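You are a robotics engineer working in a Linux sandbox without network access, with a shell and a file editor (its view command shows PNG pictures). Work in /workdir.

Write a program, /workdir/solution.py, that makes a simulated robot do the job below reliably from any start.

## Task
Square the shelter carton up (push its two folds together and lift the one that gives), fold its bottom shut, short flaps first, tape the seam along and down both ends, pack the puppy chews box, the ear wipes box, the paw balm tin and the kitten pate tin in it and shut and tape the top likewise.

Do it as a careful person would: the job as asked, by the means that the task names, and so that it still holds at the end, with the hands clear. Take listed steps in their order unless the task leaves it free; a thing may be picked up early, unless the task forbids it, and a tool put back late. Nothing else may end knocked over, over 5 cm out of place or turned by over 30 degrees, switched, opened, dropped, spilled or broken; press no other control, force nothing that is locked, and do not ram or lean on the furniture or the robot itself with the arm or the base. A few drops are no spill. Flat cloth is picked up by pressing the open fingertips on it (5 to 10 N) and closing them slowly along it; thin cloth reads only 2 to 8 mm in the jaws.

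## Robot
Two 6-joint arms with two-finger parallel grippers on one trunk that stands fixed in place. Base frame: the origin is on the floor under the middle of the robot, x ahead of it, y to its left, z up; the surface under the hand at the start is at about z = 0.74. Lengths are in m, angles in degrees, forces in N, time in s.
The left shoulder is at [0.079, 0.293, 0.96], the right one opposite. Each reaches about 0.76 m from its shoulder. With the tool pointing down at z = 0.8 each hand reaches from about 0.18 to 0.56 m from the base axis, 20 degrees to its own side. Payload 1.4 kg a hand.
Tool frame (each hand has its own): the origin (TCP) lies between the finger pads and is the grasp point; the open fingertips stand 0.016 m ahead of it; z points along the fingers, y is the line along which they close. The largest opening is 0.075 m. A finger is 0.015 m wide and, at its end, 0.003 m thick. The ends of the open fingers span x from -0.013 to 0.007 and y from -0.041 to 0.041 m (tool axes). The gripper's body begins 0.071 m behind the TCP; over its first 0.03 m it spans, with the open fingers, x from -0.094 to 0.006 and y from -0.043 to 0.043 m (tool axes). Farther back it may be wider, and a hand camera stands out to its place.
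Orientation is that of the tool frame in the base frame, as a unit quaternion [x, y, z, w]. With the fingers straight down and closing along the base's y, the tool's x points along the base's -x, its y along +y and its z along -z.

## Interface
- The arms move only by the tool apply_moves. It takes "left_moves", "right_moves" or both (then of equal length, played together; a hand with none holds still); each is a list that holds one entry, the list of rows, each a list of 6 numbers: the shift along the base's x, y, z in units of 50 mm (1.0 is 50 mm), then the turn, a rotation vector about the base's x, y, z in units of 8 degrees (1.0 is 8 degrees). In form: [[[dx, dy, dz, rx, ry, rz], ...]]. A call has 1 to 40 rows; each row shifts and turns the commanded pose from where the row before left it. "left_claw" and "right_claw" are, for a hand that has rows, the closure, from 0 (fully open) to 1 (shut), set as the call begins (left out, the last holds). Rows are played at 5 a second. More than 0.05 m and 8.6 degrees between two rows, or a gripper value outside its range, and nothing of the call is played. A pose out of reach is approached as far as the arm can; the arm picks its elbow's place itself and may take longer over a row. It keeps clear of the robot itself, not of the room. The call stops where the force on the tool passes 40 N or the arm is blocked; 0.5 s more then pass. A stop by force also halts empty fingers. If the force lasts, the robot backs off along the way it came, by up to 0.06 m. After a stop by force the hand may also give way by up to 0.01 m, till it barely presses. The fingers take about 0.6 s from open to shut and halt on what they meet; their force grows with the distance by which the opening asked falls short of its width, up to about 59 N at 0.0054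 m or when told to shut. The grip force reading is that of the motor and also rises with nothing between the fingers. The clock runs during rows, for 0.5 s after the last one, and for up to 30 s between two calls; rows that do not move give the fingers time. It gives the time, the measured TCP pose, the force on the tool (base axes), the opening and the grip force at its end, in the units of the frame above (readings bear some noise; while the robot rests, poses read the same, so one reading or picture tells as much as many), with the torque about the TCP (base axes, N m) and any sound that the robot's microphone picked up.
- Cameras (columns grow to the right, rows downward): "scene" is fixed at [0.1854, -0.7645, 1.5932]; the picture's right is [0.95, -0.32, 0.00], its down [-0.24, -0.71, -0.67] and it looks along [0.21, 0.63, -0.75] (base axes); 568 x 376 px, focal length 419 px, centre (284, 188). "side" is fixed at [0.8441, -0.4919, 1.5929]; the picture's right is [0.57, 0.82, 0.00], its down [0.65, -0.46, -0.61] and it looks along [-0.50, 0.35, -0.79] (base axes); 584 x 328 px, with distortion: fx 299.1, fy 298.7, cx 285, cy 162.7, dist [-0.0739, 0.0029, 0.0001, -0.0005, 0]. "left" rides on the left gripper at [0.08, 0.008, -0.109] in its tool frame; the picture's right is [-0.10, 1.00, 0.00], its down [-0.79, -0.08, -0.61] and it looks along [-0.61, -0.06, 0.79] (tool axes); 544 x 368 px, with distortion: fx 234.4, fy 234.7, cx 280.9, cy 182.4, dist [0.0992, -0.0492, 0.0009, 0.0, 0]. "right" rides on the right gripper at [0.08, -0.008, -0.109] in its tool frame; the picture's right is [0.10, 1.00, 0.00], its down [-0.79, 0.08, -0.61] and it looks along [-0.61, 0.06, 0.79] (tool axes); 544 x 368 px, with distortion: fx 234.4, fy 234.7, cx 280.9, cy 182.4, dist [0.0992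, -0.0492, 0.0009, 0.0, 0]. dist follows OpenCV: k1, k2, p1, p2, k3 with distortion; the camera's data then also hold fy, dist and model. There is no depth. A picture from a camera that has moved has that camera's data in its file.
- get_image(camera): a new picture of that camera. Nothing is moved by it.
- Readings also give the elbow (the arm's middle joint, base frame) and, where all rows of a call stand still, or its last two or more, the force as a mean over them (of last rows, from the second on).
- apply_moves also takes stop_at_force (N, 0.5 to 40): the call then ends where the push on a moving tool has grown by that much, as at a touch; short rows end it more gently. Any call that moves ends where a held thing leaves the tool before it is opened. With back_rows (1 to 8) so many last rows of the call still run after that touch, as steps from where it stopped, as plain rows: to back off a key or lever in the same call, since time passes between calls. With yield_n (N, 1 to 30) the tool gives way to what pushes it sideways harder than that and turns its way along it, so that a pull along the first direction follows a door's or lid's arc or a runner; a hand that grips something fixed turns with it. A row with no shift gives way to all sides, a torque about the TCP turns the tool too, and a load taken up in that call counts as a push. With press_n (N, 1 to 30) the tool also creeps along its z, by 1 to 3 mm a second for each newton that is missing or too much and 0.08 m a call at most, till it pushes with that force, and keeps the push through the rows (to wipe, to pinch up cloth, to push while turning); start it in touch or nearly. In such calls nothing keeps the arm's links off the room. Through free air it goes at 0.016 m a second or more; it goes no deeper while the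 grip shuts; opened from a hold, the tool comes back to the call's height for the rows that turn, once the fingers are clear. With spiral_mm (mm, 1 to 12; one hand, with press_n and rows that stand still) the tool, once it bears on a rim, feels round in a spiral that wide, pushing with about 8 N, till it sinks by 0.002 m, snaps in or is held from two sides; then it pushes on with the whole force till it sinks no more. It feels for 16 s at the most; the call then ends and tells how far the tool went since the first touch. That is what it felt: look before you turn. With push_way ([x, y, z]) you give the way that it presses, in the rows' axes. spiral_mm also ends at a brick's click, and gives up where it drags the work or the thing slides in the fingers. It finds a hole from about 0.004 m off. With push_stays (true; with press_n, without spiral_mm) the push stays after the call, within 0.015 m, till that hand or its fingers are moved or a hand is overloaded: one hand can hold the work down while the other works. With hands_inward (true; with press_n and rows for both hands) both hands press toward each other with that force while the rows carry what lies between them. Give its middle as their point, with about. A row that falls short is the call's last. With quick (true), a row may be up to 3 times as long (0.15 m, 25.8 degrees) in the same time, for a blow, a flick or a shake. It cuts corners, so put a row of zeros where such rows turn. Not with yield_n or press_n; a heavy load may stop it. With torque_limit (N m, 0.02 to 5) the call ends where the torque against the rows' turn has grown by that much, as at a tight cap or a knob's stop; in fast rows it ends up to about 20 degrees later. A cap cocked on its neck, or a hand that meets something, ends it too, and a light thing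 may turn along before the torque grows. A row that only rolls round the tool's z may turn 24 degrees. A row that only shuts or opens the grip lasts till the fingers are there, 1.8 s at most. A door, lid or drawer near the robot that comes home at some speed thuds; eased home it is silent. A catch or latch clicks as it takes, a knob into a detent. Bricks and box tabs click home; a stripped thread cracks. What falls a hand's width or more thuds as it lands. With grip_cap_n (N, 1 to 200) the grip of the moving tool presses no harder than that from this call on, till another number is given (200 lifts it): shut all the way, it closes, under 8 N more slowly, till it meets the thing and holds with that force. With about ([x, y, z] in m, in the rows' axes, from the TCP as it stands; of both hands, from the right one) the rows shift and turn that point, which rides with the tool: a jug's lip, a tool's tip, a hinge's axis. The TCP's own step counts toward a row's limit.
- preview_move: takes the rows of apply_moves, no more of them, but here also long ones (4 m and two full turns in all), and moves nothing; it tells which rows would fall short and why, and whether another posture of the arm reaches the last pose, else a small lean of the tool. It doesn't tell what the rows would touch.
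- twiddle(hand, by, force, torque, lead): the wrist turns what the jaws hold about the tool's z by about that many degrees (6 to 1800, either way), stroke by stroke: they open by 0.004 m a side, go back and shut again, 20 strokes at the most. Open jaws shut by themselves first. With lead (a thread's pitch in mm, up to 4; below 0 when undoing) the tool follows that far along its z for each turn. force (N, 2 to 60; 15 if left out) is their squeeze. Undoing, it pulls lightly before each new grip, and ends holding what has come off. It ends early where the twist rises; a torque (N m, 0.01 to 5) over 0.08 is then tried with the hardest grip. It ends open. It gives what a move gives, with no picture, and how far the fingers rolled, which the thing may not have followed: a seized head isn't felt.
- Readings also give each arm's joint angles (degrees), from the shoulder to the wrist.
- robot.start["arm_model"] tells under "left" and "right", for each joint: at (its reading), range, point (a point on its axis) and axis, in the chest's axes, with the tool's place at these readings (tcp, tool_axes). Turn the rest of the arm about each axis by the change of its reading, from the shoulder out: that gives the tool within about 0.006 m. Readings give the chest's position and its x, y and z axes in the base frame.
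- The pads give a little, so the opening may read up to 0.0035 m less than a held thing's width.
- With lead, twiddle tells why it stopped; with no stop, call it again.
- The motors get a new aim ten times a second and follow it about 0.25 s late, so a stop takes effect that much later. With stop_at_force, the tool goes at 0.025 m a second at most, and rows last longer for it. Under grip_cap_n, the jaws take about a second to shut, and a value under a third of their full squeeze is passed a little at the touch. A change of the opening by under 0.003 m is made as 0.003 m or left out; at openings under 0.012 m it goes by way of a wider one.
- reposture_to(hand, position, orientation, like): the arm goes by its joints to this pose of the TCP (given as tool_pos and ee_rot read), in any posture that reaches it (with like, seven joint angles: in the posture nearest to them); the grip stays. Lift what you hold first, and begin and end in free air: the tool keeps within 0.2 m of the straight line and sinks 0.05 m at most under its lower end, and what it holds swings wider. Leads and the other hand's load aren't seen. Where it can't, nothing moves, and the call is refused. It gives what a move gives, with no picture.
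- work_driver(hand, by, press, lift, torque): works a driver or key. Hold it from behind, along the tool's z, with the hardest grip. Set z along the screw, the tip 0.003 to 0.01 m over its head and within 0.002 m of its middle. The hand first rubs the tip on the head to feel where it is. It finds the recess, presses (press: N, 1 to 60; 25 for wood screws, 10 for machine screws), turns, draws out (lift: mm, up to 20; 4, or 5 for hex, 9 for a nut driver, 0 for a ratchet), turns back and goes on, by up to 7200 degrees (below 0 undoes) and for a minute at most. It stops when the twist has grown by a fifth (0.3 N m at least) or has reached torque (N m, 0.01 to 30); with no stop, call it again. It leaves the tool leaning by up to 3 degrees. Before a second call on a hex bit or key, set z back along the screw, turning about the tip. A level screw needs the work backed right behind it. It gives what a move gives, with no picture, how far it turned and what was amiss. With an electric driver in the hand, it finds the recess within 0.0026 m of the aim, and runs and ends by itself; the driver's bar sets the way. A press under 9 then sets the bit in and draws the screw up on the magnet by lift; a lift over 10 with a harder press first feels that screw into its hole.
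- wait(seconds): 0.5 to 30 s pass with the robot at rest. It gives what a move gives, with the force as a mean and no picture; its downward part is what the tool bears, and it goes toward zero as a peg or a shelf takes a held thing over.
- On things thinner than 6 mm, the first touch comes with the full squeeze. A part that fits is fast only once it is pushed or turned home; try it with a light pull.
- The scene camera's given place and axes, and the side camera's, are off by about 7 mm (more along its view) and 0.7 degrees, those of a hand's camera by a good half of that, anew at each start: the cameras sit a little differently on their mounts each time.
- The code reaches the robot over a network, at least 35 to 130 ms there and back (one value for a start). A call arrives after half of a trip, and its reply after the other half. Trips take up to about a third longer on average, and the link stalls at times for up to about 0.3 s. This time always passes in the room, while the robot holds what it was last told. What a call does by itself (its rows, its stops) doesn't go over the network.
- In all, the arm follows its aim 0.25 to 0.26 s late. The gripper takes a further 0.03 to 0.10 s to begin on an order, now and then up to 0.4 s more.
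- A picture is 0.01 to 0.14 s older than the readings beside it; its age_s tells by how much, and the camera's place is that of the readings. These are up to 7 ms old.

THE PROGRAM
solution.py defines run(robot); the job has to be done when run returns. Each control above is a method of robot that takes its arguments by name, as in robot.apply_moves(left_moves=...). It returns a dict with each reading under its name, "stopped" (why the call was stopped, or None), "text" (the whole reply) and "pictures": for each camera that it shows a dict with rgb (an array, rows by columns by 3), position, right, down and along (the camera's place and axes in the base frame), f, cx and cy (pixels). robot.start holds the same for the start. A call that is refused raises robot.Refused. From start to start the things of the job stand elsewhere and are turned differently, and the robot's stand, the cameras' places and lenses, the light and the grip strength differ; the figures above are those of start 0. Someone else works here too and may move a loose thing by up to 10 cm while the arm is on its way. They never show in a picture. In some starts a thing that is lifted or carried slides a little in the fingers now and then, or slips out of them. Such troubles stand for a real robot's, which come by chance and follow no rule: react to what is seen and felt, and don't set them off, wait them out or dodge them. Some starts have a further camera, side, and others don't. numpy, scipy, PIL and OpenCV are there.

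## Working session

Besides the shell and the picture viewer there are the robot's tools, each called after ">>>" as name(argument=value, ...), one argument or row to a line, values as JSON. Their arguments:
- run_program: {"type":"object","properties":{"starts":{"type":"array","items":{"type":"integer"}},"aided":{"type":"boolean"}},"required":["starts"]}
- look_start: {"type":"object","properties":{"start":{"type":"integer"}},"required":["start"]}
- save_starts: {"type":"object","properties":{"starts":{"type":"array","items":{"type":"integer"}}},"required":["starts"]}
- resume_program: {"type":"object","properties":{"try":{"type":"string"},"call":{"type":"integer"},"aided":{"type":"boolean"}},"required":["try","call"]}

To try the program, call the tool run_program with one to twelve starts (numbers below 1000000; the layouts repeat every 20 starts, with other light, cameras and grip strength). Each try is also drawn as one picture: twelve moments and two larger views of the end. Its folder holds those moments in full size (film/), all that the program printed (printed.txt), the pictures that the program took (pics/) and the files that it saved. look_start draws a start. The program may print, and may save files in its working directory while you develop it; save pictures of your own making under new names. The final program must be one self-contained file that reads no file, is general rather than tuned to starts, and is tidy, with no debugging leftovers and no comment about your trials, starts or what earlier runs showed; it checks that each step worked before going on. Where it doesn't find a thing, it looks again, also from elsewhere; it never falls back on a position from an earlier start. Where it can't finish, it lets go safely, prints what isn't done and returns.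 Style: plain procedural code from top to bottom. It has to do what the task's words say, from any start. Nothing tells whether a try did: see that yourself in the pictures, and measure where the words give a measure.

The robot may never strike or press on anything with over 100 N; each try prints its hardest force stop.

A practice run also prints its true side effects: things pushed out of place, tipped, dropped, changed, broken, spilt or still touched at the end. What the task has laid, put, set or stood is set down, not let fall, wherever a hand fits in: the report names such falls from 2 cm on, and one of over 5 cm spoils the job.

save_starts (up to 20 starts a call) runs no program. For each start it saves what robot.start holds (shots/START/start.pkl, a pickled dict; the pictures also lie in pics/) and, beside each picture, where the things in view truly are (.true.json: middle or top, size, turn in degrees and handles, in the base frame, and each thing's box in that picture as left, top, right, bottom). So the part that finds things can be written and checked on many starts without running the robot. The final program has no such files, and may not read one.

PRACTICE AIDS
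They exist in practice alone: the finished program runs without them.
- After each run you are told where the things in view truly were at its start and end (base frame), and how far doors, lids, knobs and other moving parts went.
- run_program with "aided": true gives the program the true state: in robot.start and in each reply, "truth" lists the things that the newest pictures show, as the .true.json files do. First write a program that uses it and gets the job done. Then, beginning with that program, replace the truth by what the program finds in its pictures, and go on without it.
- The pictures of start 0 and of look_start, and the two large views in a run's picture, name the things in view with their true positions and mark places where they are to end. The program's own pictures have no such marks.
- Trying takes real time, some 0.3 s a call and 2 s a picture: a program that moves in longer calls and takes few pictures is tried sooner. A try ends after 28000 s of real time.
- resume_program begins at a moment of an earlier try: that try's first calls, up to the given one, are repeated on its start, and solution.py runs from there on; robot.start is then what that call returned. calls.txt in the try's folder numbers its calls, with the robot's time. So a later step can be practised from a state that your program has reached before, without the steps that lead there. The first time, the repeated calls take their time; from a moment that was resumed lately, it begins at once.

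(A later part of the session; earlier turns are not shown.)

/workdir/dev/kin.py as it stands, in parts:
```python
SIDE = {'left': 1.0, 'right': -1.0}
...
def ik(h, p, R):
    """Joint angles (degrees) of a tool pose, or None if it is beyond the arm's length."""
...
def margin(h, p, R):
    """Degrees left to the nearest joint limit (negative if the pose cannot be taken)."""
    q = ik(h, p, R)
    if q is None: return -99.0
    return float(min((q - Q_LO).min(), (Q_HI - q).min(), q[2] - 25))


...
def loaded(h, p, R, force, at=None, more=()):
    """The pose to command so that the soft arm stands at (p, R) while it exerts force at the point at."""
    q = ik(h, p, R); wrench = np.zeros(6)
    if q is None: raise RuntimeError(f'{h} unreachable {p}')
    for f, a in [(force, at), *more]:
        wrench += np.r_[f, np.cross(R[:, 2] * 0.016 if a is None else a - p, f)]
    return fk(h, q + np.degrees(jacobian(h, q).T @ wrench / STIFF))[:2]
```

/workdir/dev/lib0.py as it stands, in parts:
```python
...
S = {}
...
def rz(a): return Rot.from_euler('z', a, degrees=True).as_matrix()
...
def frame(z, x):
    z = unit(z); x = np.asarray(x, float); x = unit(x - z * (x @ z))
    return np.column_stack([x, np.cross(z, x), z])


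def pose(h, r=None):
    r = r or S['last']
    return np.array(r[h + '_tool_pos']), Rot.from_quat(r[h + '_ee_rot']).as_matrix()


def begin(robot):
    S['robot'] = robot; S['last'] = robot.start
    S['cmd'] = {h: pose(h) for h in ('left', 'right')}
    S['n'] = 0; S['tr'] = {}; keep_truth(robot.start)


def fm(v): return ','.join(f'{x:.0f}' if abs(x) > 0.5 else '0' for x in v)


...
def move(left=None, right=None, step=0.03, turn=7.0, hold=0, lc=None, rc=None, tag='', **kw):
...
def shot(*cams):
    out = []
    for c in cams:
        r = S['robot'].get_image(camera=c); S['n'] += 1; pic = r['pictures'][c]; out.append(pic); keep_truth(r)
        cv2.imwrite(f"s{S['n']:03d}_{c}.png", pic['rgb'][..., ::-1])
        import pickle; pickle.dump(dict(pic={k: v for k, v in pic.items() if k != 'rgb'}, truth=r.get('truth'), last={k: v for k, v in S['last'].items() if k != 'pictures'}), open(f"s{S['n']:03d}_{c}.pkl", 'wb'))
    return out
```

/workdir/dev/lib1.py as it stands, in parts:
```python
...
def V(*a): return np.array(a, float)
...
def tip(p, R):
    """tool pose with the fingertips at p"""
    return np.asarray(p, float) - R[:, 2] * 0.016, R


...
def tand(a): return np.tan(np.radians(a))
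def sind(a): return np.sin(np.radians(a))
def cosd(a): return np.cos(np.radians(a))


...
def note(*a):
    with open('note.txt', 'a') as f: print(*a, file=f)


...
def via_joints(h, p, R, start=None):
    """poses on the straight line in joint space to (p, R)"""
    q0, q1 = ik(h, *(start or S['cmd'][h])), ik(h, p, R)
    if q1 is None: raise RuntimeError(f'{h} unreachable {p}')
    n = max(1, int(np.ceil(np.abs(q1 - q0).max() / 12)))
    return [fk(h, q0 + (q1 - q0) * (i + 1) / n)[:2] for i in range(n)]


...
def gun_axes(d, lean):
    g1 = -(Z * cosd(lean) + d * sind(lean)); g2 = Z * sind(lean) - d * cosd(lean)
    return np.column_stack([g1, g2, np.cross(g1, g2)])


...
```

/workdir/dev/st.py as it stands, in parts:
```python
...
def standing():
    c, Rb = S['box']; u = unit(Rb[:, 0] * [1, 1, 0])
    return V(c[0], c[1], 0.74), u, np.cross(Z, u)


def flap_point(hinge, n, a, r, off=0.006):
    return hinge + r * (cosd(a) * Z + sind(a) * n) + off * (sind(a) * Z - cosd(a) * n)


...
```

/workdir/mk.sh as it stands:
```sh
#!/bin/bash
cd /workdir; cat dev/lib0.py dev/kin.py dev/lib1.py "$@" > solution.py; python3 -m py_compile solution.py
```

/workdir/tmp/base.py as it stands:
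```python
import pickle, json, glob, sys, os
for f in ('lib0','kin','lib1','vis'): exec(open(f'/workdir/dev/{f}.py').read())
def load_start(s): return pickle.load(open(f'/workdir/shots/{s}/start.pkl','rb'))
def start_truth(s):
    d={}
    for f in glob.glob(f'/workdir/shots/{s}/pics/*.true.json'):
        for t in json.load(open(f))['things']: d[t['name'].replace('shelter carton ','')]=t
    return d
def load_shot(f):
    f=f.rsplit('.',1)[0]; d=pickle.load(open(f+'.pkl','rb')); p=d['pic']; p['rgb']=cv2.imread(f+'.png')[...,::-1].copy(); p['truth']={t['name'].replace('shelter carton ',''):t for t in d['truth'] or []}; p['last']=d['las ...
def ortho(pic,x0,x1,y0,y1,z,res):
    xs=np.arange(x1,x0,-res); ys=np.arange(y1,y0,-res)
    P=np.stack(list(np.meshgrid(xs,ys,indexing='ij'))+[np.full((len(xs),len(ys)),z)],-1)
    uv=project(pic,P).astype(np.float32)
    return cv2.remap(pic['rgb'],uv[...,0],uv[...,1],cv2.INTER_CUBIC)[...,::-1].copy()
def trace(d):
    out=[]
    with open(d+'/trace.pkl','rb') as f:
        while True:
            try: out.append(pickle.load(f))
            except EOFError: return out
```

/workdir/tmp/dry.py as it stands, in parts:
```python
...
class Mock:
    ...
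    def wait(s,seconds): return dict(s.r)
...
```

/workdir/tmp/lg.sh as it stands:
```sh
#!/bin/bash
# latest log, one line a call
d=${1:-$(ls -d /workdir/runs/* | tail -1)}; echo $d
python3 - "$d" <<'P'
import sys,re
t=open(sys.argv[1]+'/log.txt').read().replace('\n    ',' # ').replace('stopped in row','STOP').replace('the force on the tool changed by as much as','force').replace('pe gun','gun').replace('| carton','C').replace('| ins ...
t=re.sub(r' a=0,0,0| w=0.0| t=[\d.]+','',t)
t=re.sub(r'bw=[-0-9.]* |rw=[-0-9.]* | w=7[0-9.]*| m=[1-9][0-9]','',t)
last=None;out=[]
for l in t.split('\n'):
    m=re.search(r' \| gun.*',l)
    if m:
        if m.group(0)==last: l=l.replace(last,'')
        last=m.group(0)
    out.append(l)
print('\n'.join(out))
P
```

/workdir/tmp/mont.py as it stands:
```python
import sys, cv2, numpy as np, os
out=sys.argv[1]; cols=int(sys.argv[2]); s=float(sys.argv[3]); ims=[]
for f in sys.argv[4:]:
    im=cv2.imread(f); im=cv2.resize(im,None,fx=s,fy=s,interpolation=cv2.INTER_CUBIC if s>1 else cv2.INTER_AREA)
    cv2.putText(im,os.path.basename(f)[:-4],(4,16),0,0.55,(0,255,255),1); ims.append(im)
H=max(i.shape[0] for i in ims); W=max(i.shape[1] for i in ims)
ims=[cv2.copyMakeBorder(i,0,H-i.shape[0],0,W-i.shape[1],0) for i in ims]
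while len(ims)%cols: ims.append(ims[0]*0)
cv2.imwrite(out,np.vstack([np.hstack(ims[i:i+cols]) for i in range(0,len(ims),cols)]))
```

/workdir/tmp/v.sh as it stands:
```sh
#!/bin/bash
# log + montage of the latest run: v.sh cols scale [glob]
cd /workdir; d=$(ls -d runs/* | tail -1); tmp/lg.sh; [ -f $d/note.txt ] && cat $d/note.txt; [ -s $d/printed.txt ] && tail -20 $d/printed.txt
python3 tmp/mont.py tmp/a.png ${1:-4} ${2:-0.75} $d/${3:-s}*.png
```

>>> resume_program(
  try="038_start13",
  call=38,
  aided=true,
)

```text
start 13: the program ran to its end; ended at 106 s after 14 calls; force stops 0; side effects: none; picture: runs/040_start13/film.png
truly, at the start (base frame, m): shelter carton middle [0.405, -0.136, 0.742], turned -86.0 degrees; puppy chews box middle [0.353, 0.031, 0.757], turned -100.0 degrees; shelter carton inside top [0.361, -0.139, 0.818], turned -86.0 degrees; ear wipes box middle [0.434, 0.219, 0.753], turned -98.0 degrees; paw balm tin middle [0.369, 0.136, 0.755], turned 14.0 degrees; kitten pate tin middle [0.464, 0.13, 0.757], turned -68.0 degrees; shelter carton left bottom flap middle [0.318, -0.107, 0.748], turned to 0.0 degrees (shut 90.0, open 0.0); shelter carton front bottom flap middle [0.317, -0.142, 0.742], turned to 0.0 degrees (shut 90.0, open 0.0); shelter carton left wall middle [0.403, -0.101, 0.748], turned to 2.0 degrees (shut 90.0, open 0.0); keeper cap middle [0.291, 0.468, 0.749], turned -93.0 degrees; treat tube middle [0.278, 0.326, 0.781], turned -83.0 degrees; shelter carton back bottom flap middle [0.327, -0.292, 0.751], turned to 0.0 degrees (shut 90.0, open 0.0); shelter carton left top flap middle [0.487, -0.095, 0.748], turned to 0.0 degrees (shut 90.0, open 0.0); shelter carton front top flap middle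 [0.494, -0.13, 0.742], turned to 0.0 degrees (shut 90.0, open 0.0); treat tube middle [0.388, 0.329, 0.781], turned -80.0 degrees; shelter carton back wall middle [0.415, -0.286, 0.751], turned to 178.0 degrees (shut 90.0, open 0.0)
truly, at the end (base frame, m): shelter carton middle [0.282, -0.156, 0.866], turned -82.0 degrees; puppy chews box middle [0.353, 0.031, 0.757], turned -100.0 degrees; shelter carton inside top [0.358, -0.144, 0.911], turned -82.0 degrees; ear wipes box middle [0.434, 0.219, 0.753], turned -98.0 degrees; paw balm tin middle [0.369, 0.136, 0.755], turned 14.0 degrees; kitten pate tin middle [0.464, 0.13, 0.757], turned -68.0 degrees; shelter carton left bottom flap middle [0.345, -0.069, 0.935], turned to 56.0 degrees (shut 90.0, open 0.0); shelter carton right bottom flap middle [0.372, -0.228, 0.935], turned to 55.6 degrees (shut 90.0, open 0.0); shelter carton front bottom flap middle [0.281, -0.156, 0.955], turned to -1.5 degrees (shut 90.0, open 0.0); shelter carton left wall middle [0.342, -0.038, 0.866], turned to 87.0 degrees (shut 90.0, open 0.0); shelter carton right wall middle [0.375, -0.259, 0.866], turned to 87.0 degrees (shut 90.0, open 0.0); shelter carton back bottom flap middle [0.436, -0.141, 0.955], turned to -1.5 degrees (shut 90.0, open 0.0); shelter carton back wall middle [0.435, -0.141, 0.866], turned to 93.0 degrees (shut 90.0, open 0.0); shelter carton left top flap middle [0.342, -0.037, 0.782], turned to -0.0 degrees (shut 90.0, open 0.0); shelter carton right top flap middle [0.375, -0.259, 0.782], turned to 0.0 degrees (shut 90.0, open 0.0); shelter carton front top flap middle [0.282, -0.156, 0.778], turned to 0.3 degrees (shut 90.0, open 0.0)
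truly, parts that move: shelter carton left bottom flap turns from 90 (shut) to 0 (open) degrees: 0 at the start, 0 to 109.9 on the way, 56 at the end; shelter carton front bottom flap turns from 90 (shut) to 0 (open) degrees: 0 at the start, -5.7 to 0.2 on the way, -1.5 at the end; shelter carton left wall turns from 90 (shut) to 0 (open) degrees: 2 at the start, 2 to 87.4 on the way, 87 at the end; shelter carton back bottom flap turns from 90 (shut) to 0 (open) degrees: 0 at the start, -6.2 to 0 on the way, -1.5 at the end; shelter carton left top flap turns from 90 (shut) to 0 (open) degrees: 0 at the start, 0 to 0 on the way, -0 at the end; shelter carton front top flap turns from 90 (shut) to 0 (open) degrees: 0 at the start, 0 to 0.7 on the way, 0.3 at the end; shelter carton back wall turns from 90 (shut) to 0 (open) degrees: 178 at the start, 92.6 to 178 on the way, 93 at the end; shelter carton right bottom flap turns from 90 (shut) to 0 (open) degrees: 0 at the start, 0 to 109 on the way, 55.6 at the end
```

```bash
cd /workdir && tmp/v.sh 3 0.9
```

```text
/workdir/runs/040_start13
[2] pre  | l 337,14,983 e=0,-1,-1 a=1,0,0 F=2,-1,0 | r 354,-310,984 e=0,0,0 a=0,0,1 F=0,0,0 m=5 #  th=83.1 C 363,-146,866 y-85 p-90 r0
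[3] short 5  | l 336,-23,986 e=0,0,-1 a=1,0,0 F=-1,2,0 | r 354,-272,984 e=0,-1,-2 F=1,-1,0 # lb=4 rb=4 th=83.0 C 359,-150,866 y-83 p-90 r-0
[4] short 30  | l 334,-49,982 e=-1,7,-2 a=2,0,1 F=0,5,0 | r 357,-244,980 e=3,-5,-3 a=-2,-1,0 F=1,-4,1 # lb=26 rb=27 th=83.0 C 359,-150,866 y-83 p-90 r-0
[5] short 60  | l 335,-75,962 e=3,3,4 a=1,-1,0 F=0,3,4 | r 357,-220,960 e=3,-4,1 a=-1,-1,0 F=0,-4,7 # bb=-6 fb=-6 lb=54 rb=56 th=83.1 C 359,-150,866 y-83 p-90 r-0
[6] short 70  | l 337,-79,952 e=5,2,4 a=0,-2,0 F=0,3,6 | r 355,-214,951 e=1,-1,2 F=-1,-4,6 # bb=-4 fb=-4 lb=66 rb=66 th=85.5 C 359,-148,866 y-83 p-90 r0
[7] short 35  | l 335,-57,979 e=0,-1,-1 a=1,0,0 F=0,0,0 | r 356,-238,979 e=1,0,0 F=0,0,0 # lb=36 rb=33 th=84.7 C 358,-148,866 y-82 p-90 r0
[8] short 80  | l 338,-85,943 e=7,-2,6 a=0,-2,0 F=0,2,5 | r 353,-210,942 e=-1,1,2 F=0,-2,5 # bb=-2 fb=-2 lb=77 rb=78 th=87.0 C 359,-148,866 y-82 p-90 r0
[9] short 40  | l 335,-63,977 e=1,-1,0 a=0,-1,0 F=1,0,0 | r 356,-233,976 e=0,0,0 F=-1,0,-1 # lb=40 rb=38 th=85.5 C 358,-148,866 y-82 p-90 r0
[10] short 90  | l 338,-87,933 e=7,-5,7 a=-1,-2,0 F=0,-1,3 | r 353,-208,932 e=-1,2,3 a=1,0,0 F=0,-1,4 # lb=88 rb=88 th=87.4 C 359,-148,866 y-82 p-90 r-0
[11] short 110  | l 336,-85,910 e=5,-8,7 a=-2,-2,-1 F=0,0,2 | r 356,-210,910 e=2,5,3 a=2,-1,0 F=1,0,4 # lb=110 rb=109 th=87.4 C 359,-148,866 y-82 p-90 r0
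[12] short 45  | l 335,-68,971 e=1,-2,-2 F=0,0,0 | r 355,-228,972 e=-1,0,-1 F=0,0,-1 # lb=56 rb=56 th=87.0 C 358,-148,866 y-81 p-90 r-0
```

```bash
cd /workdir
cat > dev/e19.py <<'E'

def run(robot):
    begin(robot)
    shot('scene')
    c, u, v = standing(); th = S['th']; m = sind(th) * u - cosd(th) * v
    def at(h, a, r=0.055, f=3.5):
        tau = np.interp(a, [0, 40, 110, 135, 165], [52, 38, 38, 30, 12])
        n = m * SIDE[h]; R = frame(-Z * cosd(tau) + n * sind(tau) + 0.15 * v, -n - 0.5 * v)
        P = flap_point(c - 0.012 * v - SIDE[h] * 0.11 * u + (0.177 - 0.003) * Z, n, a, r, 0.0035 + np.interp(a, [0, 60, 90, 150], [0.007, 0.001, 0.002, 0.006]))
        return loaded(h, *tip(P, R), max(f, 0) * (cosd(a) * n - sind(a) * Z))
    def go(*seq): move(**{h: [at(h, a, 0.055, f) for a, f in seq] for h in SIDE}, step=0.009, tag=f'short {seq[-1][0]}')
    go((60, 0), (80, 2), (95, 3), (110, 3.5)); robot.wait(seconds=15); go((90, 0), (70, 0), (50, 0))
    go((70, 1), (90, 2), (110, 3), (125, 3.5), (135, 3.5)); go((110, 0), (90, 0), (70, 0), (55, 0))
    go((70, 1), (90, 2), (110, 3), (135, 3.5), (148, 4)); shot('scene'); go((160, 4)); shot('scene'); go((135, 0), (110, 0), (90, 0), (70, 0), (55, 0))
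    robot.wait(seconds=5); go((50, 0))
E
./mk.sh dev/st.py dev/e19.py && python3 tmp/dry.py runs/040_start13 12; tail -1 runs/040_start13/calls.txt
```

```text
dry end; min margin 24.0
52 106.0 s get_image
```

>>> resume_program(
  try="040_start13",
  call=52,
  aided=true,
)

```text
start 13: the program ran to its end; ended at 148 s after 13 calls; force stops 0; side effects: none; picture: runs/041_start13/film.png
truly, at the start (base frame, m): shelter carton middle [0.405, -0.136, 0.742], turned -86.0 degrees; puppy chews box middle [0.353, 0.031, 0.757], turned -100.0 degrees; shelter carton inside top [0.361, -0.139, 0.818], turned -86.0 degrees; ear wipes box middle [0.434, 0.219, 0.753], turned -98.0 degrees; paw balm tin middle [0.369, 0.136, 0.755], turned 14.0 degrees; kitten pate tin middle [0.464, 0.13, 0.757], turned -68.0 degrees; shelter carton left bottom flap middle [0.318, -0.107, 0.748], turned to 0.0 degrees (shut 90.0, open 0.0); shelter carton front bottom flap middle [0.317, -0.142, 0.742], turned to 0.0 degrees (shut 90.0, open 0.0); shelter carton left wall middle [0.403, -0.101, 0.748], turned to 2.0 degrees (shut 90.0, open 0.0); keeper cap middle [0.291, 0.468, 0.749], turned -93.0 degrees; treat tube middle [0.278, 0.326, 0.781], turned -83.0 degrees; shelter carton back bottom flap middle [0.327, -0.292, 0.751], turned to 0.0 degrees (shut 90.0, open 0.0); shelter carton left top flap middle [0.487, -0.095, 0.748], turned to 0.0 degrees (shut 90.0, open 0.0); shelter carton front top flap middle [0.494, -0.13, 0.742], turned to 0.0 degrees (shut 90.0, open 0.0); treat tube middle [0.388, 0.329, 0.781], turned -80.0 degrees; shelter carton back wall middle [0.415, -0.286, 0.751], turned to 178.0 degrees (shut 90.0, open 0.0)
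truly, at the end (base frame, m): shelter carton middle [0.282, -0.157, 0.866], turned -82.0 degrees; puppy chews box middle [0.353, 0.031, 0.757], turned -100.0 degrees; shelter carton inside top [0.358, -0.147, 0.911], turned -82.0 degrees; ear wipes box middle [0.434, 0.219, 0.753], turned -98.0 degrees; paw balm tin middle [0.369, 0.136, 0.755], turned 14.0 degrees; kitten pate tin middle [0.464, 0.13, 0.757], turned -68.0 degrees; shelter carton right bottom flap middle [0.37, -0.223, 0.918], turned to 82.3 degrees (shut 90.0, open 0.0); shelter carton left bottom flap middle [0.346, -0.077, 0.918], turned to 83.2 degrees (shut 90.0, open 0.0); shelter carton front bottom flap middle [0.281, -0.157, 0.955], turned to -1.5 degrees (shut 90.0, open 0.0); shelter carton right wall middle [0.374, -0.261, 0.866], turned to 87.4 degrees (shut 90.0, open 0.0); shelter carton left wall middle [0.343, -0.039, 0.866], turned to 87.4 degrees (shut 90.0, open 0.0); shelter carton back bottom flap middle [0.436, -0.142, 0.955], turned to -1.5 degrees (shut 90.0, open 0.0); shelter carton back wall middle [0.435, -0.142, 0.866], turned to 92.6 degrees (shut 90.0, open 0.0); shelter carton right top flap middle [0.374, -0.261, 0.782], turned to 0.0 degrees (shut 90.0, open 0.0); shelter carton left top flap middle [0.343, -0.039, 0.782], turned to -0.0 degrees (shut 90.0, open 0.0); shelter carton front top flap middle [0.282, -0.157, 0.778], turned to 0.4 degrees (shut 90.0, open 0.0)
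truly, parts that move: shelter carton left bottom flap turns from 90 (shut) to 0 (open) degrees: 0 at the start, 0 to 156 on the way, 83.2 at the end; shelter carton front bottom flap turns from 90 (shut) to 0 (open) degrees: 0 at the start, -5.7 to 0.2 on the way, -1.5 at the end; shelter carton left wall turns from 90 (shut) to 0 (open) degrees: 2 at the start, 2 to 87.5 on the way, 87.4 at the end; shelter carton back bottom flap turns from 90 (shut) to 0 (open) degrees: 0 at the start, -6.2 to 0 on the way, -1.5 at the end; shelter carton left top flap turns from 90 (shut) to 0 (open) degrees: 0 at the start, 0 to 0 on the way, -0 at the end; shelter carton front top flap turns from 90 (shut) to 0 (open) degrees: 0 at the start, 0 to 0.7 on the way, 0.4 at the end; shelter carton back wall turns from 90 (shut) to 0 (open) degrees: 178 at the start, 92.5 to 178 on the way, 92.6 at the end; shelter carton right bottom flap turns from 90 (shut) to 0 (open) degrees: 0 at the start, 0 to 152.3 on the way, 82.3 at the end
```

```bash
cd /workdir && tmp/v.sh 3 0.9
```

```text
/workdir/runs/041_start13
[2] short 110  | l 332,-82,915 e=4,-7,9 a=-2,-1,0 F=0,0,4 | r 357,-216,915 e=1,5,5 a=2,0,0 F=-1,1,3 # lb=107 rb=107 th=87.4 C 359,-148,866 y-82 p-90 r0
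[3] short 50  | l 329,-70,967 e=-1,0,1 F=-1,0,-1 | r 359,-231,967 e=1,0,1 F=0,1,0 # lb=62 rb=63 th=87.0 C 358,-149,866 y-82 p-90 r0
[4] short 135  | l 332,-76,895 e=5,-10,8 a=-3,-1,0 F=0,0,2 | r 359,-223,896 e=2,7,4 a=2,0,0 F=0,2,3 # lb=129 rb=130 th=87.5 C 358,-148,866 y-82 p-90 r0
[5] short 55  | l 331,-74,962 e=0,0,0 F=0,0,-1 | r 359,-226,963 e=1,1,1 F=0,1,-1 # lb=68 rb=69 th=87.4 C 358,-148,866 y-82 p-90 r0
[6] short 148  | l 331,-66,887 e=5,-10,6 a=-3,-1,0 F=-1,-1,1 | r 359,-229,888 e=2,9,3 a=3,0,1 F=0,2,1 # lb=144 rb=142 th=87.4 C 358,-148,866 y-82 p-90 r0
[8] short 160  | l 329,-59,882 e=4,-11,4 a=-3,-1,0 F=0,0,2 | r 360,-235,882 e=2,11,3 a=3,0,1 F=0,3,0 # lb=156 rb=152 th=86.9 C 358,-149,866 y-82 p-90 r-0
[10] short 55  | l 331,-74,962 e=0,-1,0 F=1,0,0 | r 359,-225,962 e=2,2,0 F=0,0,0 # lb=83 rb=82 th=87.4 C 358,-150,866 y-82 p-90 r0
[11] short 50  | l 331,-70,967 e=0,0,1 F=0,0,0 | r 360,-230,966 e=2,1,0 F=-1,0,-1 # lb=83 rb=82 th=87.4 C 358,-150,866 y-82 p-90 r0
```

```bash
cd /workdir
cat > dev/e20.py <<'E'

def run(robot):
    begin(robot)
    shot('scene')
    c, u, v = standing(); top = 0.177
    def at(h, a, f=0, r=0.062, out=0):
        n = v * SIDE[h]; R = frame(-Z + SIDE[h] * u * tand(36) + v * (0.4 if h == 'left' else 0.0), -v)
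        P = flap_point(c - 0.075 * n + top * Z, n, a, r, 0.0035 + out + np.interp(a, [0, 60, 90], [0.012 if h == 'left' else 0.007, 0.004, 0.001]))
        return loaded(h, *tip(P, R), f * (cosd(a) * n - sind(a) * Z))
    def go(*seq, **kw): move(**{h: [at(h, *e) for e in seq] for h in SIDE}, step=0.008, tag=f'long {seq[-1][0]}', **kw)
    move(**{h: [(pose(h)[0] - SIDE[h] * 0.06 * u + 0.05 * Z, None)] for h in SIDE}, tag='up')
    move(**{h: via_joints(h, *at(h, 0, 0, 0.11, 0.02)) for h in SIDE}, tag='over')
    go((0, 0, 0.062, 0.02), (0, 0))
    go((6, 2), (15, 5)); go((30, 6),); go((45, 6), (60, 6)); go((75, 6), (90, 6, 0.06))
    shot('scene')
    go((70, 2), (50, 0), (35, 0), (20, 0, 0.1))
    shot('scene')
    move(right=[(pose('right')[0] + 0.15 * u, None)], tag='away')
    R = frame(-Z + u * tand(35), -u)
    hold = lambda z, f: loaded('left', *tip(c - 0.075 * u + (top + z) * Z, R), -f * Z)
    move(left=via_joints('left', *hold(0.085, 0)), lc=0.2, tag='hover')
    move(left=[hold(0.05, 0), hold(0.035, 6)], step=0.01, tag='press')
    move(left=[hold(0.02, 11)], step=0.005, lc=0.45, tag='press')
    move(left=[hold(0.0035, 13)], step=0.005, lc=0.6, tag='press')
    shot('scene', 'left')
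E
./mk.sh dev/st.py dev/e20.py && python3 tmp/dry.py runs/041_start13 11; tail -1 runs/041_start13/calls.txt
```

```text
DRY FAILED right unreachable [ 0.4642 -0.1444  1.0399]
dry end; min margin 3.0
65 147.8 s apply_moves
```

```bash
cd /workdir && python3 - <<'E'
s=open('dev/e20.py').read()
s=s.replace("v * (0.4 if h == 'left' else 0.0)","v * 0.55").replace("[0.012 if h == 'left' else 0.007, 0.004, 0.001]","[0.014, 0.004, 0.001]").replace("at(h, 0, 0, 0.11, 0.02)","at(h, 0, 0, 0.1, 0.01)").replace("go((0, 0, 0.062, 0.02)","go((0, 0, 0.062, 0.01)")
open('dev/e20.py','w').write(s)
E
./mk.sh dev/st.py dev/e20.py && python3 tmp/dry.py runs/041_start13 11
```

```text
dry end; min margin 3.0
```

>>> resume_program(
  try="041_start13",
  call=65,
  aided=true,
)

```text
start 13: the program ran to its end; ended at 179 s after 18 calls; force stops 1, the hardest at 43 N; side effects: shelter carton front bottom is still touched; picture: runs/042_start13/film.png
truly, at the start (base frame, m): shelter carton middle [0.405, -0.136, 0.742], turned -86.0 degrees; puppy chews box middle [0.353, 0.031, 0.757], turned -100.0 degrees; shelter carton inside top [0.361, -0.139, 0.818], turned -86.0 degrees; ear wipes box middle [0.434, 0.219, 0.753], turned -98.0 degrees; paw balm tin middle [0.369, 0.136, 0.755], turned 14.0 degrees; kitten pate tin middle [0.464, 0.13, 0.757], turned -68.0 degrees; shelter carton left bottom flap middle [0.318, -0.107, 0.748], turned to 0.0 degrees (shut 90.0, open 0.0); shelter carton front bottom flap middle [0.317, -0.142, 0.742], turned to 0.0 degrees (shut 90.0, open 0.0); shelter carton left wall middle [0.403, -0.101, 0.748], turned to 2.0 degrees (shut 90.0, open 0.0); keeper cap middle [0.291, 0.468, 0.749], turned -93.0 degrees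; treat tube middle [0.278, 0.326, 0.781], turned -83.0 degrees; shelter carton back bottom flap middle [0.327, -0.292, 0.751], turned to 0.0 degrees (shut 90.0, open 0.0); shelter carton left top flap middle [0.487, -0.095, 0.748], turned to 0.0 degrees (shut 90.0, open 0.0); shelter carton front top flap middle [0.494, -0.13, 0.742], turned to 0.0 degrees (shut 90.0, open 0.0); treat tube middle [0.388, 0.329, 0.781], turned -80.0 degrees; shelter carton back wall middle [0.415, -0.286, 0.751], turned to 178.0 degrees (shut 90.0, open 0.0)
truly, at the end (base frame, m): shelter carton middle [0.299, -0.151, 0.866], turned -91.0 degrees; puppy chews box middle [0.353, 0.031, 0.757], turned -100.0 degrees; shelter carton inside top [0.376, -0.153, 0.911], turned -91.0 degrees; ear wipes box middle [0.434, 0.219, 0.753], turned -98.0 degrees; paw balm tin middle [0.369, 0.136, 0.755], turned 14.0 degrees; kitten pate tin middle [0.464, 0.13, 0.757], turned -68.0 degrees; shelter carton left bottom flap middle [0.377, -0.08, 0.916], turned to 86.4 degrees (shut 90.0, open 0.0); shelter carton front bottom flap middle [0.324, -0.152, 0.946], turned to 41.8 degrees (shut 90.0, open 0.0); shelter carton left wall middle [0.379, -0.041, 0.866], turned to 89.7 degrees (shut 90.0, open 0.0); shelter carton back bottom flap middle [0.426, -0.155, 0.945], turned to 43.7 degrees (shut 90.0, open 0.0); shelter carton right bottom flap middle [0.374, -0.227, 0.915], turned to 86.6 degrees (shut 90.0, open 0.0); shelter carton back wall middle [0.453, -0.155, 0.866], turned to 90.3 degrees (shut 90.0, open 0.0); shelter carton right wall middle [0.373, -0.265, 0.866], turned to 89.7 degrees (shut 90.0, open 0.0); shelter carton left top flap middle [0.379, -0.041, 0.782], turned to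 -0.0 degrees (shut 90.0, open 0.0); shelter carton front top flap middle [0.299, -0.151, 0.778], turned to -0.1 degrees (shut 90.0, open 0.0); shelter carton back top flap middle [0.452, -0.155, 0.778], turned to 1.1 degrees (shut 90.0, open 0.0)
truly, parts that move: shelter carton left bottom flap turns from 90 (shut) to 0 (open) degrees: 0 at the start, 0 to 156 on the way, 86.4 at the end; shelter carton front bottom flap turns from 90 (shut) to 0 (open) degrees: 0 at the start, -1.5 to 87.8 on the way, 41.8 at the end; shelter carton left wall turns from 90 (shut) to 0 (open) degrees: 2 at the start, 2 to 89.9 on the way, 89.7 at the end; shelter carton back bottom flap turns from 90 (shut) to 0 (open) degrees: 0 at the start, -1.5 to 87.6 on the way, 43.7 at the end; shelter carton left top flap turns from 90 (shut) to 0 (open) degrees: 0 at the start, 0 to 0 on the way, -0 at the end; shelter carton front top flap turns from 90 (shut) to 0 (open) degrees: 0 at the start, -0.7 to 0.5 on the way, -0.1 at the end; shelter carton back wall turns from 90 (shut) to 0 (open) degrees: 178 at the start, 90.1 to 178 on the way, 90.3 at the end; shelter carton right bottom flap turns from 90 (shut) to 0 (open) degrees: 55.6 at the start, 55.6 to 152.3 on the way, 86.6 at the end
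```

```bash
cd /workdir && tmp/v.sh 3 0.8
```

```text
/workdir/runs/042_start13
[2] up  | l 321,-12,1017 e=-1,-1,0 F=2,-1,-1 | r 366,-289,1016 e=-2,0,0 F=-1,1,-1 m=3 # lb=83 rb=82 th=87.4 C 358,-150,866 y-82 p-90 r0
[3] over  | l 248,-158,1031 e=-1,-1,2 F=0,1,0 | r 453,-144,1030 e=-2,1,1 F=0,0,0 # lb=83 rb=82 th=87.4 C 358,-150,866 y-82 p-90 r0
[4] long 0  | l 258,-155,993 e=-1,0,2 F=0,1,-2 | r 445,-145,993 e=1,1,2 a=0,-1,0 F=3,0,0 # lb=83 rb=82 th=87.4 C 357,-150,866 y-82 p-90 r0
[5] long 15  | l 281,-150,994 e=-11,-3,1 a=0,2,-2 F=-4,-2,0 | r 421,-149,991 e=13,1,4 a=0,-4,0 F=6,1,1 # bb=12 fb=11 lb=83 rb=82 th=88.7 C 350,-149,866 y-85 p-90 r-0
[6] long 30  | l 292,-146,986 e=-17,-5,1 a=-1,3,-3 F=-6,-2,3 | r 409,-154,986 e=23,0,5 a=0,-6,0 F=7,0,0 # bb=24 fb=18 lb=83 rb=83 th=89.9 C 355,-152,866 y-88 p-90 r0
[7] long 60  | l 315,-146,964 e=-14,-14,10 a=-4,3,-3 F=-6,1,4 | r 388,-156,969 e=25,6,13 a=2,-7,0 F=6,1,4 # bb=50 bt=2 fb=48 lb=87 rb=87 th=89.9 C 357,-153,866 y-88 p-90 r-0
[8] long 90  | l 327,-147,934 e=-1,-17,18 a=-5,-1,-1 F=-2,0,7 | r 372,-158,934 e=9,6,10 a=2,-3,0 F=2,1,4 # bb=88 bt=2 fb=88 lb=90 rb=90 th=89.9 C 356,-153,866 y-89 p-90 r0
[10] long 20  | l 298,-150,1028 e=1,0,1 F=0,1,-1 | r 407,-152,1029 e=0,-1,1 F=-1,0,-1 # bb=44 bt=2 fb=44 lb=87 rb=87 th=89.3 C 358,-152,866 y-88 p-90 r0
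[12] away  | r 428,-300,1030 e=0,1,2 F=-1,0,-1 # bb=44 bt=2 fb=44 lb=87 rb=87 th=89.3 C 358,-152,866 y-88 p-90 r0
[13] hover  | l 346,-66,1017 e=0,0,2 F=-1,1,0 w=60.2 # bb=44 bt=2 fb=44 lb=87 rb=87 th=89.3 C 358,-152,866 y-88 p-90 r0
[14] press  | l 341,-59,960 e=0,-2,3 a=-1,0,0 F=0,-1,1 w=60.2 # bb=44 fb=49 lb=87 rb=87 th=89.4 C 361,-151,866 y-90 p-90 r-0
[15] press  | l 339,-58,949 e=2,-9,15 a=-4,-1,-1 F=1,2,16 w=42.6 # bb=44 fb=49 lb=87 rb=87 th=89.5 C 373,-149,866 y-94 p-90 r-0
[16] press STOP 4 (left hand): the force on the tool passed its limit at 43  | l 337,-64,957 e=0,0,0 F=0,5,14 w=30.4 # !! stops so far: 1, the hardest at 43 N # bb=44 fb=42 lb=86 rb=87 th=89.7 C 376,-153,866 y-91 p-90 r-0
```

View /workdir/tmp/a.png

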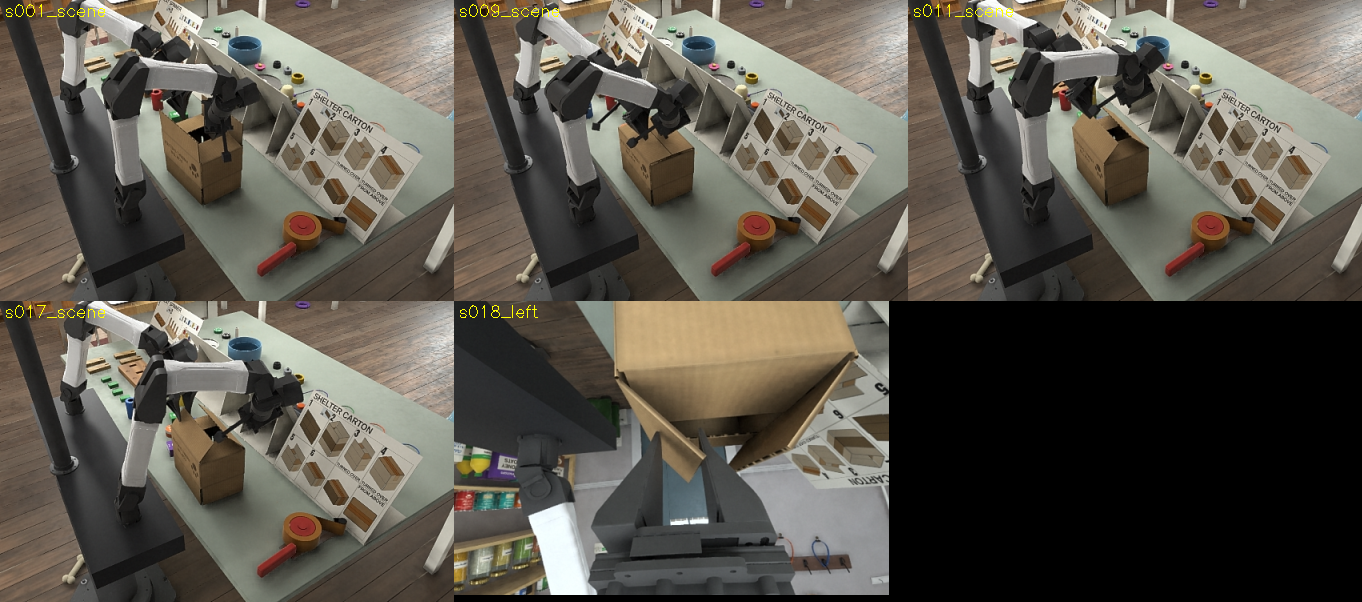

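```bash
cd /workdir
sed -n 76,79p runs/042_start13/calls.txt; cat dev/e8.py dev/e9.py | cut -c1-210; cat > tmp/t.py <<'E'
exec(open('/workdir/tmp/base.py').read())
for G,yaw in ((V(.456,-.536,.769),9),(V(.36,-.52,.769),0),(V(.57,-.54,.769),0),(V(.14,-.51,.769),-19)):
  print(G,yaw)
  for mis in (0,20,40):
    g1=V(cosd(yaw+mis),sind(yaw+mis),0); A=np.column_stack([g1,np.cross(Z,g1),Z]); g0=V(cosd(yaw),sind(yaw),0)
    o=[]
    for tilt in (-30,-15,0,15,30,45):
        p=G-0.052*g0-0.0173*np.cross(Z,g0); R=A@frame(V(tand(tilt),0,-1),V(1,0,0)); q=ik('right',p,R)
        o.append(f"{margin('right',p,R):.0f}({q[5]:.0f})" if q is not None else '--')
    print('  mis',mis,o)
E
python3 tmp/t.py
```

```text
76 166.8 s get_image
77 168.8 s apply_moves
78 173.0 s apply_moves
79 175.1 s apply_moves

def run(robot):
    begin(robot)
    move(right=[(V(0.3, -0.3, 0.98), DOWN)], left=[(V(0.35, 0.25, 0.98), DOWN)], tag='clear')
    shot('scene')
    G, g1, g2 = gun()
    Rg = frame(-Z + g1 * tand(15), -g1); pg = G - 0.052 * g1 - 0.0173 * g2 + 0.001 * Z
    move(right=[(pg + 0.12 * Z, Rg)], rc=0.2, tag='above'); shot('right')
    move(right=[(pg, Rg)], tag='down'); shot('right')
    move(right=[(None, None)], hold=4, rc=1, tag='shut'); shot('right')
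    move(right=[(pg + 0.05 * Z, Rg)], step=0.01, hold=3, tag='lift'); shot('scene')
    move(right=[(pg + 0.17 * Z, Rg)], step=0.02, hold=3, tag='lift'); shot('scene')
    Q = rz(75 - 9); p = V(0.36, -0.24, 0.86)
    move(right=[(p, Q @ Rg)], hold=3, tag='show'); shot('scene')
    tgt = p + Q @ (0.17 * g1 + 0.01 * g2)
    for cam, up in [(tgt + V(-0.03, 0.07, 0.24), V(-0.3, 1, 0)), (tgt + V(-0.03, 0.24, 0.06), -Z), (tgt + V(-0.12, 0.2, 0.1), -Z), (tgt + V(0.06, 0.2, 0.14), V(-0.3, 1, 0))]:
        move(left=via_joints('left', *best_aim('left', cam, tgt)), tag='look'); shot('left')

def run(robot):
    begin(robot)
    C, u, v = V(0.405, -0.136, 0.74), V(cosd(86), -sind(86), 0), V(sind(86), cosd(86), 0); P = lambda a, b, c: C + a * u + b * v + c * Z
    d = -v; top = 0.0096 + 0.012
    gp = lambda b, c, lean, f=0: gun_cmd(P(-0.035, b + (0.05 if lean > 40 else 0), c), d, lean, -f * Z)
    move(left=via_joints('left', *best_aim('left', P(-0.30, 0.03, 0.14), P(-0.035, 0.0, 0.0))), tag='back')
    for lean, f in [(30, 14), (0, 8), (60, 8)]:
        move(right=via_joints('right', *gp(0.04, top + 0.03, lean)), tag='over')
        note(fm(1000 * (roller_at() - P(-0.035, 0.04, top + 0.03))))
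        for b, c, ff, hold in [(0.04, 0, f, 8), (-0.02, 0, f, 0), (-0.03, 0.03, 0, 0)]:
            move(right=[gp(b, top + c, lean, ff)], step=0.008, hold=hold, tag=f'{b} {c} {lean}')
            note(fm(1000 * (roller_at() - P(-0.035, b, top + c))))
            if hold == 0: shot('left')
[ 0.456 -0.536  0.769] 9
  mis 0 ['-24(142)', '-17(135)', '-12(130)', '-8(126)', '-6(124)', '-7(125)']
  mis 20 ['-5(123)', '3(115)', '9(109)', '15(103)', '19(99)', '22(96)']
  mis 40 ['17(101)', '24(94)', '30(88)', '35(83)', '39(76)', '32(69)']
[ 0.36  -0.52   0.769] 0
  mis 0 ['-27(145)', '-19(137)', '-13(131)', '-7(125)', '-4(122)', '-3(121)']
  mis 20 ['-8(126)', '1(117)', '9(109)', '15(103)', '21(97)', '27(91)']
  mis 40 ['12(106)', '21(97)', '29(89)', '36(82)', '44(74)', '46(65)']
[ 0.57  -0.54   0.769] 0
  mis 0 ['--', '--', '-30(148)', '-28(146)', '-29(147)', '-32(150)']
  mis 20 ['--', '--', '-9(127)', '-6(124)', '-5(123)', '-6(124)']
  mis 40 ['--', '-5(111)', '12(106)', '16(102)', '19(99)', '22(96)']
[ 0.14  -0.51   0.769] -19
  mis 0 ['-12(130)', '1(117)', '14(104)', '20(92)', '22(80)', '22(67)']
  mis 20 ['8(110)', '22(96)', '26(84)', '29(72)', '34(61)', '28(49)']
  mis 40 ['24(88)', '25(76)', '30(65)', '36(55)', '39(46)', '35(36)']
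```

```bash
cd /workdir && cat > dev/gun.py <<'E'

GRIP = V(-0.052, -0.0173, 0.001); ROLL = V(0.033, 0.0085, 0); ROLLER = V(0.1415, -0.044, 0); TILT = 25


def gun_hand(G, A, flip=1):
    return G + A @ GRIP, A @ frame(V(tand(TILT), 0, -1), V(flip, 0, 0))


def gun_load(G, A, flip=1, force=(0, 0, 0)):
    return loaded('right', *gun_hand(G, A, flip), np.asarray(force, float), G + A @ ROLLER, [(3.6 * Z, G + A @ V(0.016, -0.004, 0))])


def take_gun(G, A, flip):
    p, R = gun_hand(G, A, flip)
    move(right=via_joints('right', p + 0.09 * Z, R), rc=0.2, tag='above')
    move(right=[(p, R)], tag='down')
    move(right=[(None, None)], hold=4, rc=1, tag='shut')


def put_gun(G, A, flip):
    p, R = gun_hand(G, A, flip)
    move(right=[gun_load(G + 0.01 * Z, A, flip), (p, R)], step=0.01, tag='put')
    move(right=[(None, None)], hold=3, rc=0.2, tag='open')
    move(right=[(p + 0.09 * Z, R)], tag='leave')


def roller_cmd(P, d, lean, force=(0, 0, 0)):
    A = gun_axes(d, lean)
    return gun_load(P - A @ ROLLER, A, 1, force)


def roller_now():
    p, R = pose('right'); A = R @ frame(V(tand(TILT), 0, -1), V(1, 0, 0)).T
    return p + A @ (ROLLER - GRIP)
E
cat > dev/e21.py <<'E'

def run(robot):
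    begin(robot)
    shot('scene')
    c, u, v = standing(); top = 0.177
    R = frame(-Z + u * tand(35), -u)
    hold = lambda z, f: loaded('left', *tip(c - 0.085 * u + (top + z) * Z, R), -f * Z)
    move(left=via_joints('left', *hold(0.085, 0)), lc=0, tag='hover'); shot('left')
    move(left=[hold(0.05, 0), hold(0.033, 6)], step=0.01, tag='press')
    move(left=[hold(0.02, 11)], step=0.005, lc=0.25, tag='press')
    move(left=[hold(0.008, 13)], step=0.005, lc=0.5, tag='press')
    move(left=[hold(0.0035, 13)], step=0.005, lc=0.6, tag='press')
    shot('left')
    G, A = V(0.456, -0.536, 0.769), rz(9); A2 = rz(49); G2 = G + A @ ROLL - A2 @ ROLL
    take_gun(G, A, -1)
    move(right=[gun_load(G + 0.012 * Z, A, -1), gun_load(G2 + 0.012 * Z, A2, -1)], tag='swing'); put_gun(G2, A2, -1)
    take_gun(G2, A2, 1)
    move(right=[gun_load(G2 + 0.2 * Z, A2)], tag='lift'); shot('scene')
    c, u, v = standing()
    move(right=via_joints('right', *roller_cmd(c + 0.17 * u + 0.125 * Z, -u, -10)), tag='ready')
    shot('scene', 'left', 'right', 'side'); note([t['name'] for t in S['last']['truth']])
E
./mk.sh dev/st.py dev/gun.py dev/e21.py && python3 tmp/dry.py runs/042_start13 12 -v | cut -c1-150
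```

```text
DRY FAILED right unreachable [ 0.451  -0.6035  0.97  ]
dry end; min margin 11.0
[2] t=173.3 hover  | l 355,-58,1015 e=0,0,0 a=0,0,0 F=0,0,0 w=0.0 m=29
[4] t=175.2 press  | l 350,-49,955 e=0,0,0 a=0,0,0 F=0,0,0 w=0.0 m=39
[5] t=176.7 press  | l 346,-41,935 e=0,0,0 a=0,0,0 F=0,0,0 w=0.0 m=40
[6] t=177.8 press  | l 344,-38,921 e=0,0,0 a=0,0,0 F=0,0,0 w=0.0 m=42
[7] t=178.5 press  | l 344,-38,916 e=0,0,0 a=0,0,0 F=0,0,0 w=0.0 m=43
[9] t=181.4 above  | r 407,-561,860 e=0,0,0 a=0,0,0 F=-1,0,-1 w=0.0 m=49
[10] t=182.5 down  | r 407,-561,770 e=0,0,0 a=0,0,0 F=-1,0,-1 w=0.0 m=66
[11] t=184.0 shut  | r 407,-561,770 e=0,0,0 a=0,0,0 F=-1,0,-1 w=0.0 m=66
[12] t=185.9 swing  | r 454,-601,786 e=0,0,0 a=0,0,0 F=-1,0,-1 w=0.0 m=26
[13] t=187.0 put  | r 451,-604,770 e=0,0,0 a=0,0,0 F=-1,0,-1 w=0.0 m=28
[14] t=188.3 open  | r 451,-604,770 e=0,0,0 a=0,0,0 F=-1,0,-1 w=0.0 m=28
[15] t=189.4 leave  | r 451,-604,860 e=0,0,0 a=0,0,0 F=-1,0,-1 w=0.0 m=11
[16] t=195.9 above  | r 451,-604,860 e=0,0,0 a=0,0,0 F=-1,0,-1 w=0.0 m=11
[17] t=197.0 down  | r 451,-604,770 e=0,0,0 a=0,0,0 F=-1,0,-1 w=0.0 m=25
[18] t=198.5 shut  | r 451,-604,770 e=0,0,0 a=0,0,0 F=-1,0,-1 w=0.0 m=25
```

```bash
cd /workdir && python3 - <<'E'
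s=open('dev/e21.py').read()
s=s.replace("G2 + 0.2 * Z, A2)], tag='lift'); shot('scene')","G2 + 0.08 * Z, A2)], tag='lift'); shot('scene')")
s=s.replace("    move(right=via_joints('right', *roller_cmd(c + 0.17 * u + 0.125 * Z, -u, -10)), tag='ready')","""    way = via_joints('right', *roller_cmd(c + 0.19 * u + 0.125 * Z, -u, -10))
    for p, R in way: note(fm(1000 * (p + R @ frame(V(tand(TILT), 0, -1), V(1, 0, 0)).T @ (ROLLER - GRIP))), ik('right', p, R).round())
    move(right=way, tag='ready')""")
open('dev/e21.py','w').write(s)
E
./mk.sh dev/st.py dev/gun.py dev/e21.py && python3 tmp/dry.py runs/042_start13 12 -n | cut -c1-150
```

```text
dry end; min margin 11.0
577,-424,913 [-49.  52.  56.  69.  61.  68.]
541,-379,941 [-47.  40.  67.  61.  60.  57.]
500,-343,952 [-45.  29.  77.  54.  59.  46.]
458,-319,947 [-43.  18.  88.  46.  57.  35.]
422,-307,932 [-41.   6.  98.  39.  56.  24.]
395,-310,910 [-40.  -5. 109.  31.  54.  13.]
379,-324,889 [-38. -16. 120.  24.  53.   2.]
376,-347,874 [-36. -28. 130.  17.  52. -10.]
['shelter carton', 'puppy chews box', 'shelter carton inside', 'ear wipes box', 'paw balm tin', 'kitten pate tin', 'shelter carton right bottom flap',
```

>>> resume_program(
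  try="042_start13",
  call=77,
  aided=true,
)

```text
start 13: the program ran to its end; ended at 212 s after 25 calls; force stops 0; side effects: shelter carton back bottom is still touched; shelter carton front bottom is still touched; shelter gun is still touched; picture: runs/043_start13/film.png
truly, at the start (base frame, m): shelter carton middle [0.405, -0.136, 0.742], turned -86.0 degrees; puppy chews box middle [0.353, 0.031, 0.757], turned -100.0 degrees; shelter carton inside top [0.361, -0.139, 0.818], turned -86.0 degrees; ear wipes box middle [0.434, 0.219, 0.753], turned -98.0 degrees; paw balm tin middle [0.369, 0.136, 0.755], turned 14.0 degrees; kitten pate tin middle [0.464, 0.13, 0.757], turned -68.0 degrees; shelter carton left bottom flap middle [0.318, -0.107, 0.748], turned to 0.0 degrees (shut 90.0, open 0.0); shelter carton front bottom flap middle [0.317, -0.142, 0.742], turned to 0.0 degrees (shut 90.0, open 0.0); shelter carton left wall middle [0.403, -0.101, 0.748], turned to 2.0 degrees (shut 90.0, open 0.0); keeper cap middle [0.291, 0.468, 0.749], turned -93.0 degrees; treat tube middle [0.278, 0.326, 0.781], turned -83.0 degrees; shelter carton back bottom flap middle [0.327, -0.292, 0.751], turned to 0.0 degrees (shut 90.0, open 0.0); shelter carton left top flap middle [0.487, -0.095, 0.748], turned to 0.0 degrees (shut 90.0, open 0.0); shelter carton front top flap middle [0.494, -0.13, 0.742], turned to 0.0 degrees (shut 90.0, open 0.0); treat tube middle [0.388, 0.329, 0.781], turned -80.0 degrees; shelter carton back wall middle [0.415, -0.286, 0.751], turned to 178.0 degrees (shut 90.0, open 0.0)
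truly, at the end (base frame, m): shelter carton middle [0.282, -0.153, 0.866], turned -89.0 degrees; puppy chews box middle [0.353, 0.031, 0.757], turned -100.0 degrees; shelter carton inside top [0.358, -0.151, 0.911], turned -89.0 degrees; ear wipes box middle [0.434, 0.219, 0.753], turned -98.0 degrees; paw balm tin middle [0.369, 0.136, 0.755], turned 14.0 degrees; kitten pate tin middle [0.464, 0.13, 0.757], turned -68.0 degrees; shelter carton left bottom flap middle [0.357, -0.078, 0.913], turned to 90.0 degrees (shut 90.0, open 0.0); shelter carton left wall middle [0.356, -0.039, 0.866], turned to 89.6 degrees (shut 90.0, open 0.0); red tape gun middle [0.358, -0.415, 0.996], turned 83.0 degrees; shelter carton front bottom flap middle [0.32, -0.152, 0.917], turned to 90.3 degrees (shut 90.0, open 0.0); shelter carton back bottom flap middle [0.397, -0.151, 0.918], turned to 89.2 degrees (shut 90.0, open 0.0); shelter carton back wall middle [0.435, -0.15, 0.866], turned to 90.4 degrees (shut 90.0, open 0.0); shelter carton left top flap middle [0.356, -0.039, 0.782], turned to -0.0 degrees (shut 90.0, open 0.0); shelter carton right bottom flap middle [0.36, -0.225, 0.913], turned to 90.0 degrees (shut 90.0, open 0.0); shelter carton front top flap middle [0.282, -0.153, 0.778], turned to 0.1 degrees (shut 90.0, open 0.0); shelter carton back top flap middle [0.434, -0.15, 0.778], turned to 2.1 degrees (shut 90.0, open 0.0)
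truly, parts that move: shelter carton left bottom flap turns from 90 (shut) to 0 (open) degrees: 0 at the start, 0 to 90 on the way, 90 at the end; shelter carton front bottom flap turns from 90 (shut) to 0 (open) degrees: 0 at the start, -1.5 to 90.3 on the way, 90.3 at the end; shelter carton left wall turns from 90 (shut) to 0 (open) degrees: 2 at the start, 2 to 89.9 on the way, 89.6 at the end; shelter carton back bottom flap turns from 90 (shut) to 0 (open) degrees: 0 at the start, -1.5 to 89.2 on the way, 89.2 at the end; shelter carton left top flap turns from 90 (shut) to 0 (open) degrees: 0 at the start, 0 to 0 on the way, -0 at the end; shelter carton front top flap turns from 90 (shut) to 0 (open) degrees: 0 at the start, -0.7 to 0.5 on the way, 0.1 at the end; shelter carton back wall turns from 90 (shut) to 0 (open) degrees: 178 at the start, 90.1 to 178 on the way, 90.4 at the end; shelter carton right bottom flap turns from 90 (shut) to 0 (open) degrees: 82.3 at the start, 82.3 to 90 on the way, 90 at the end
```

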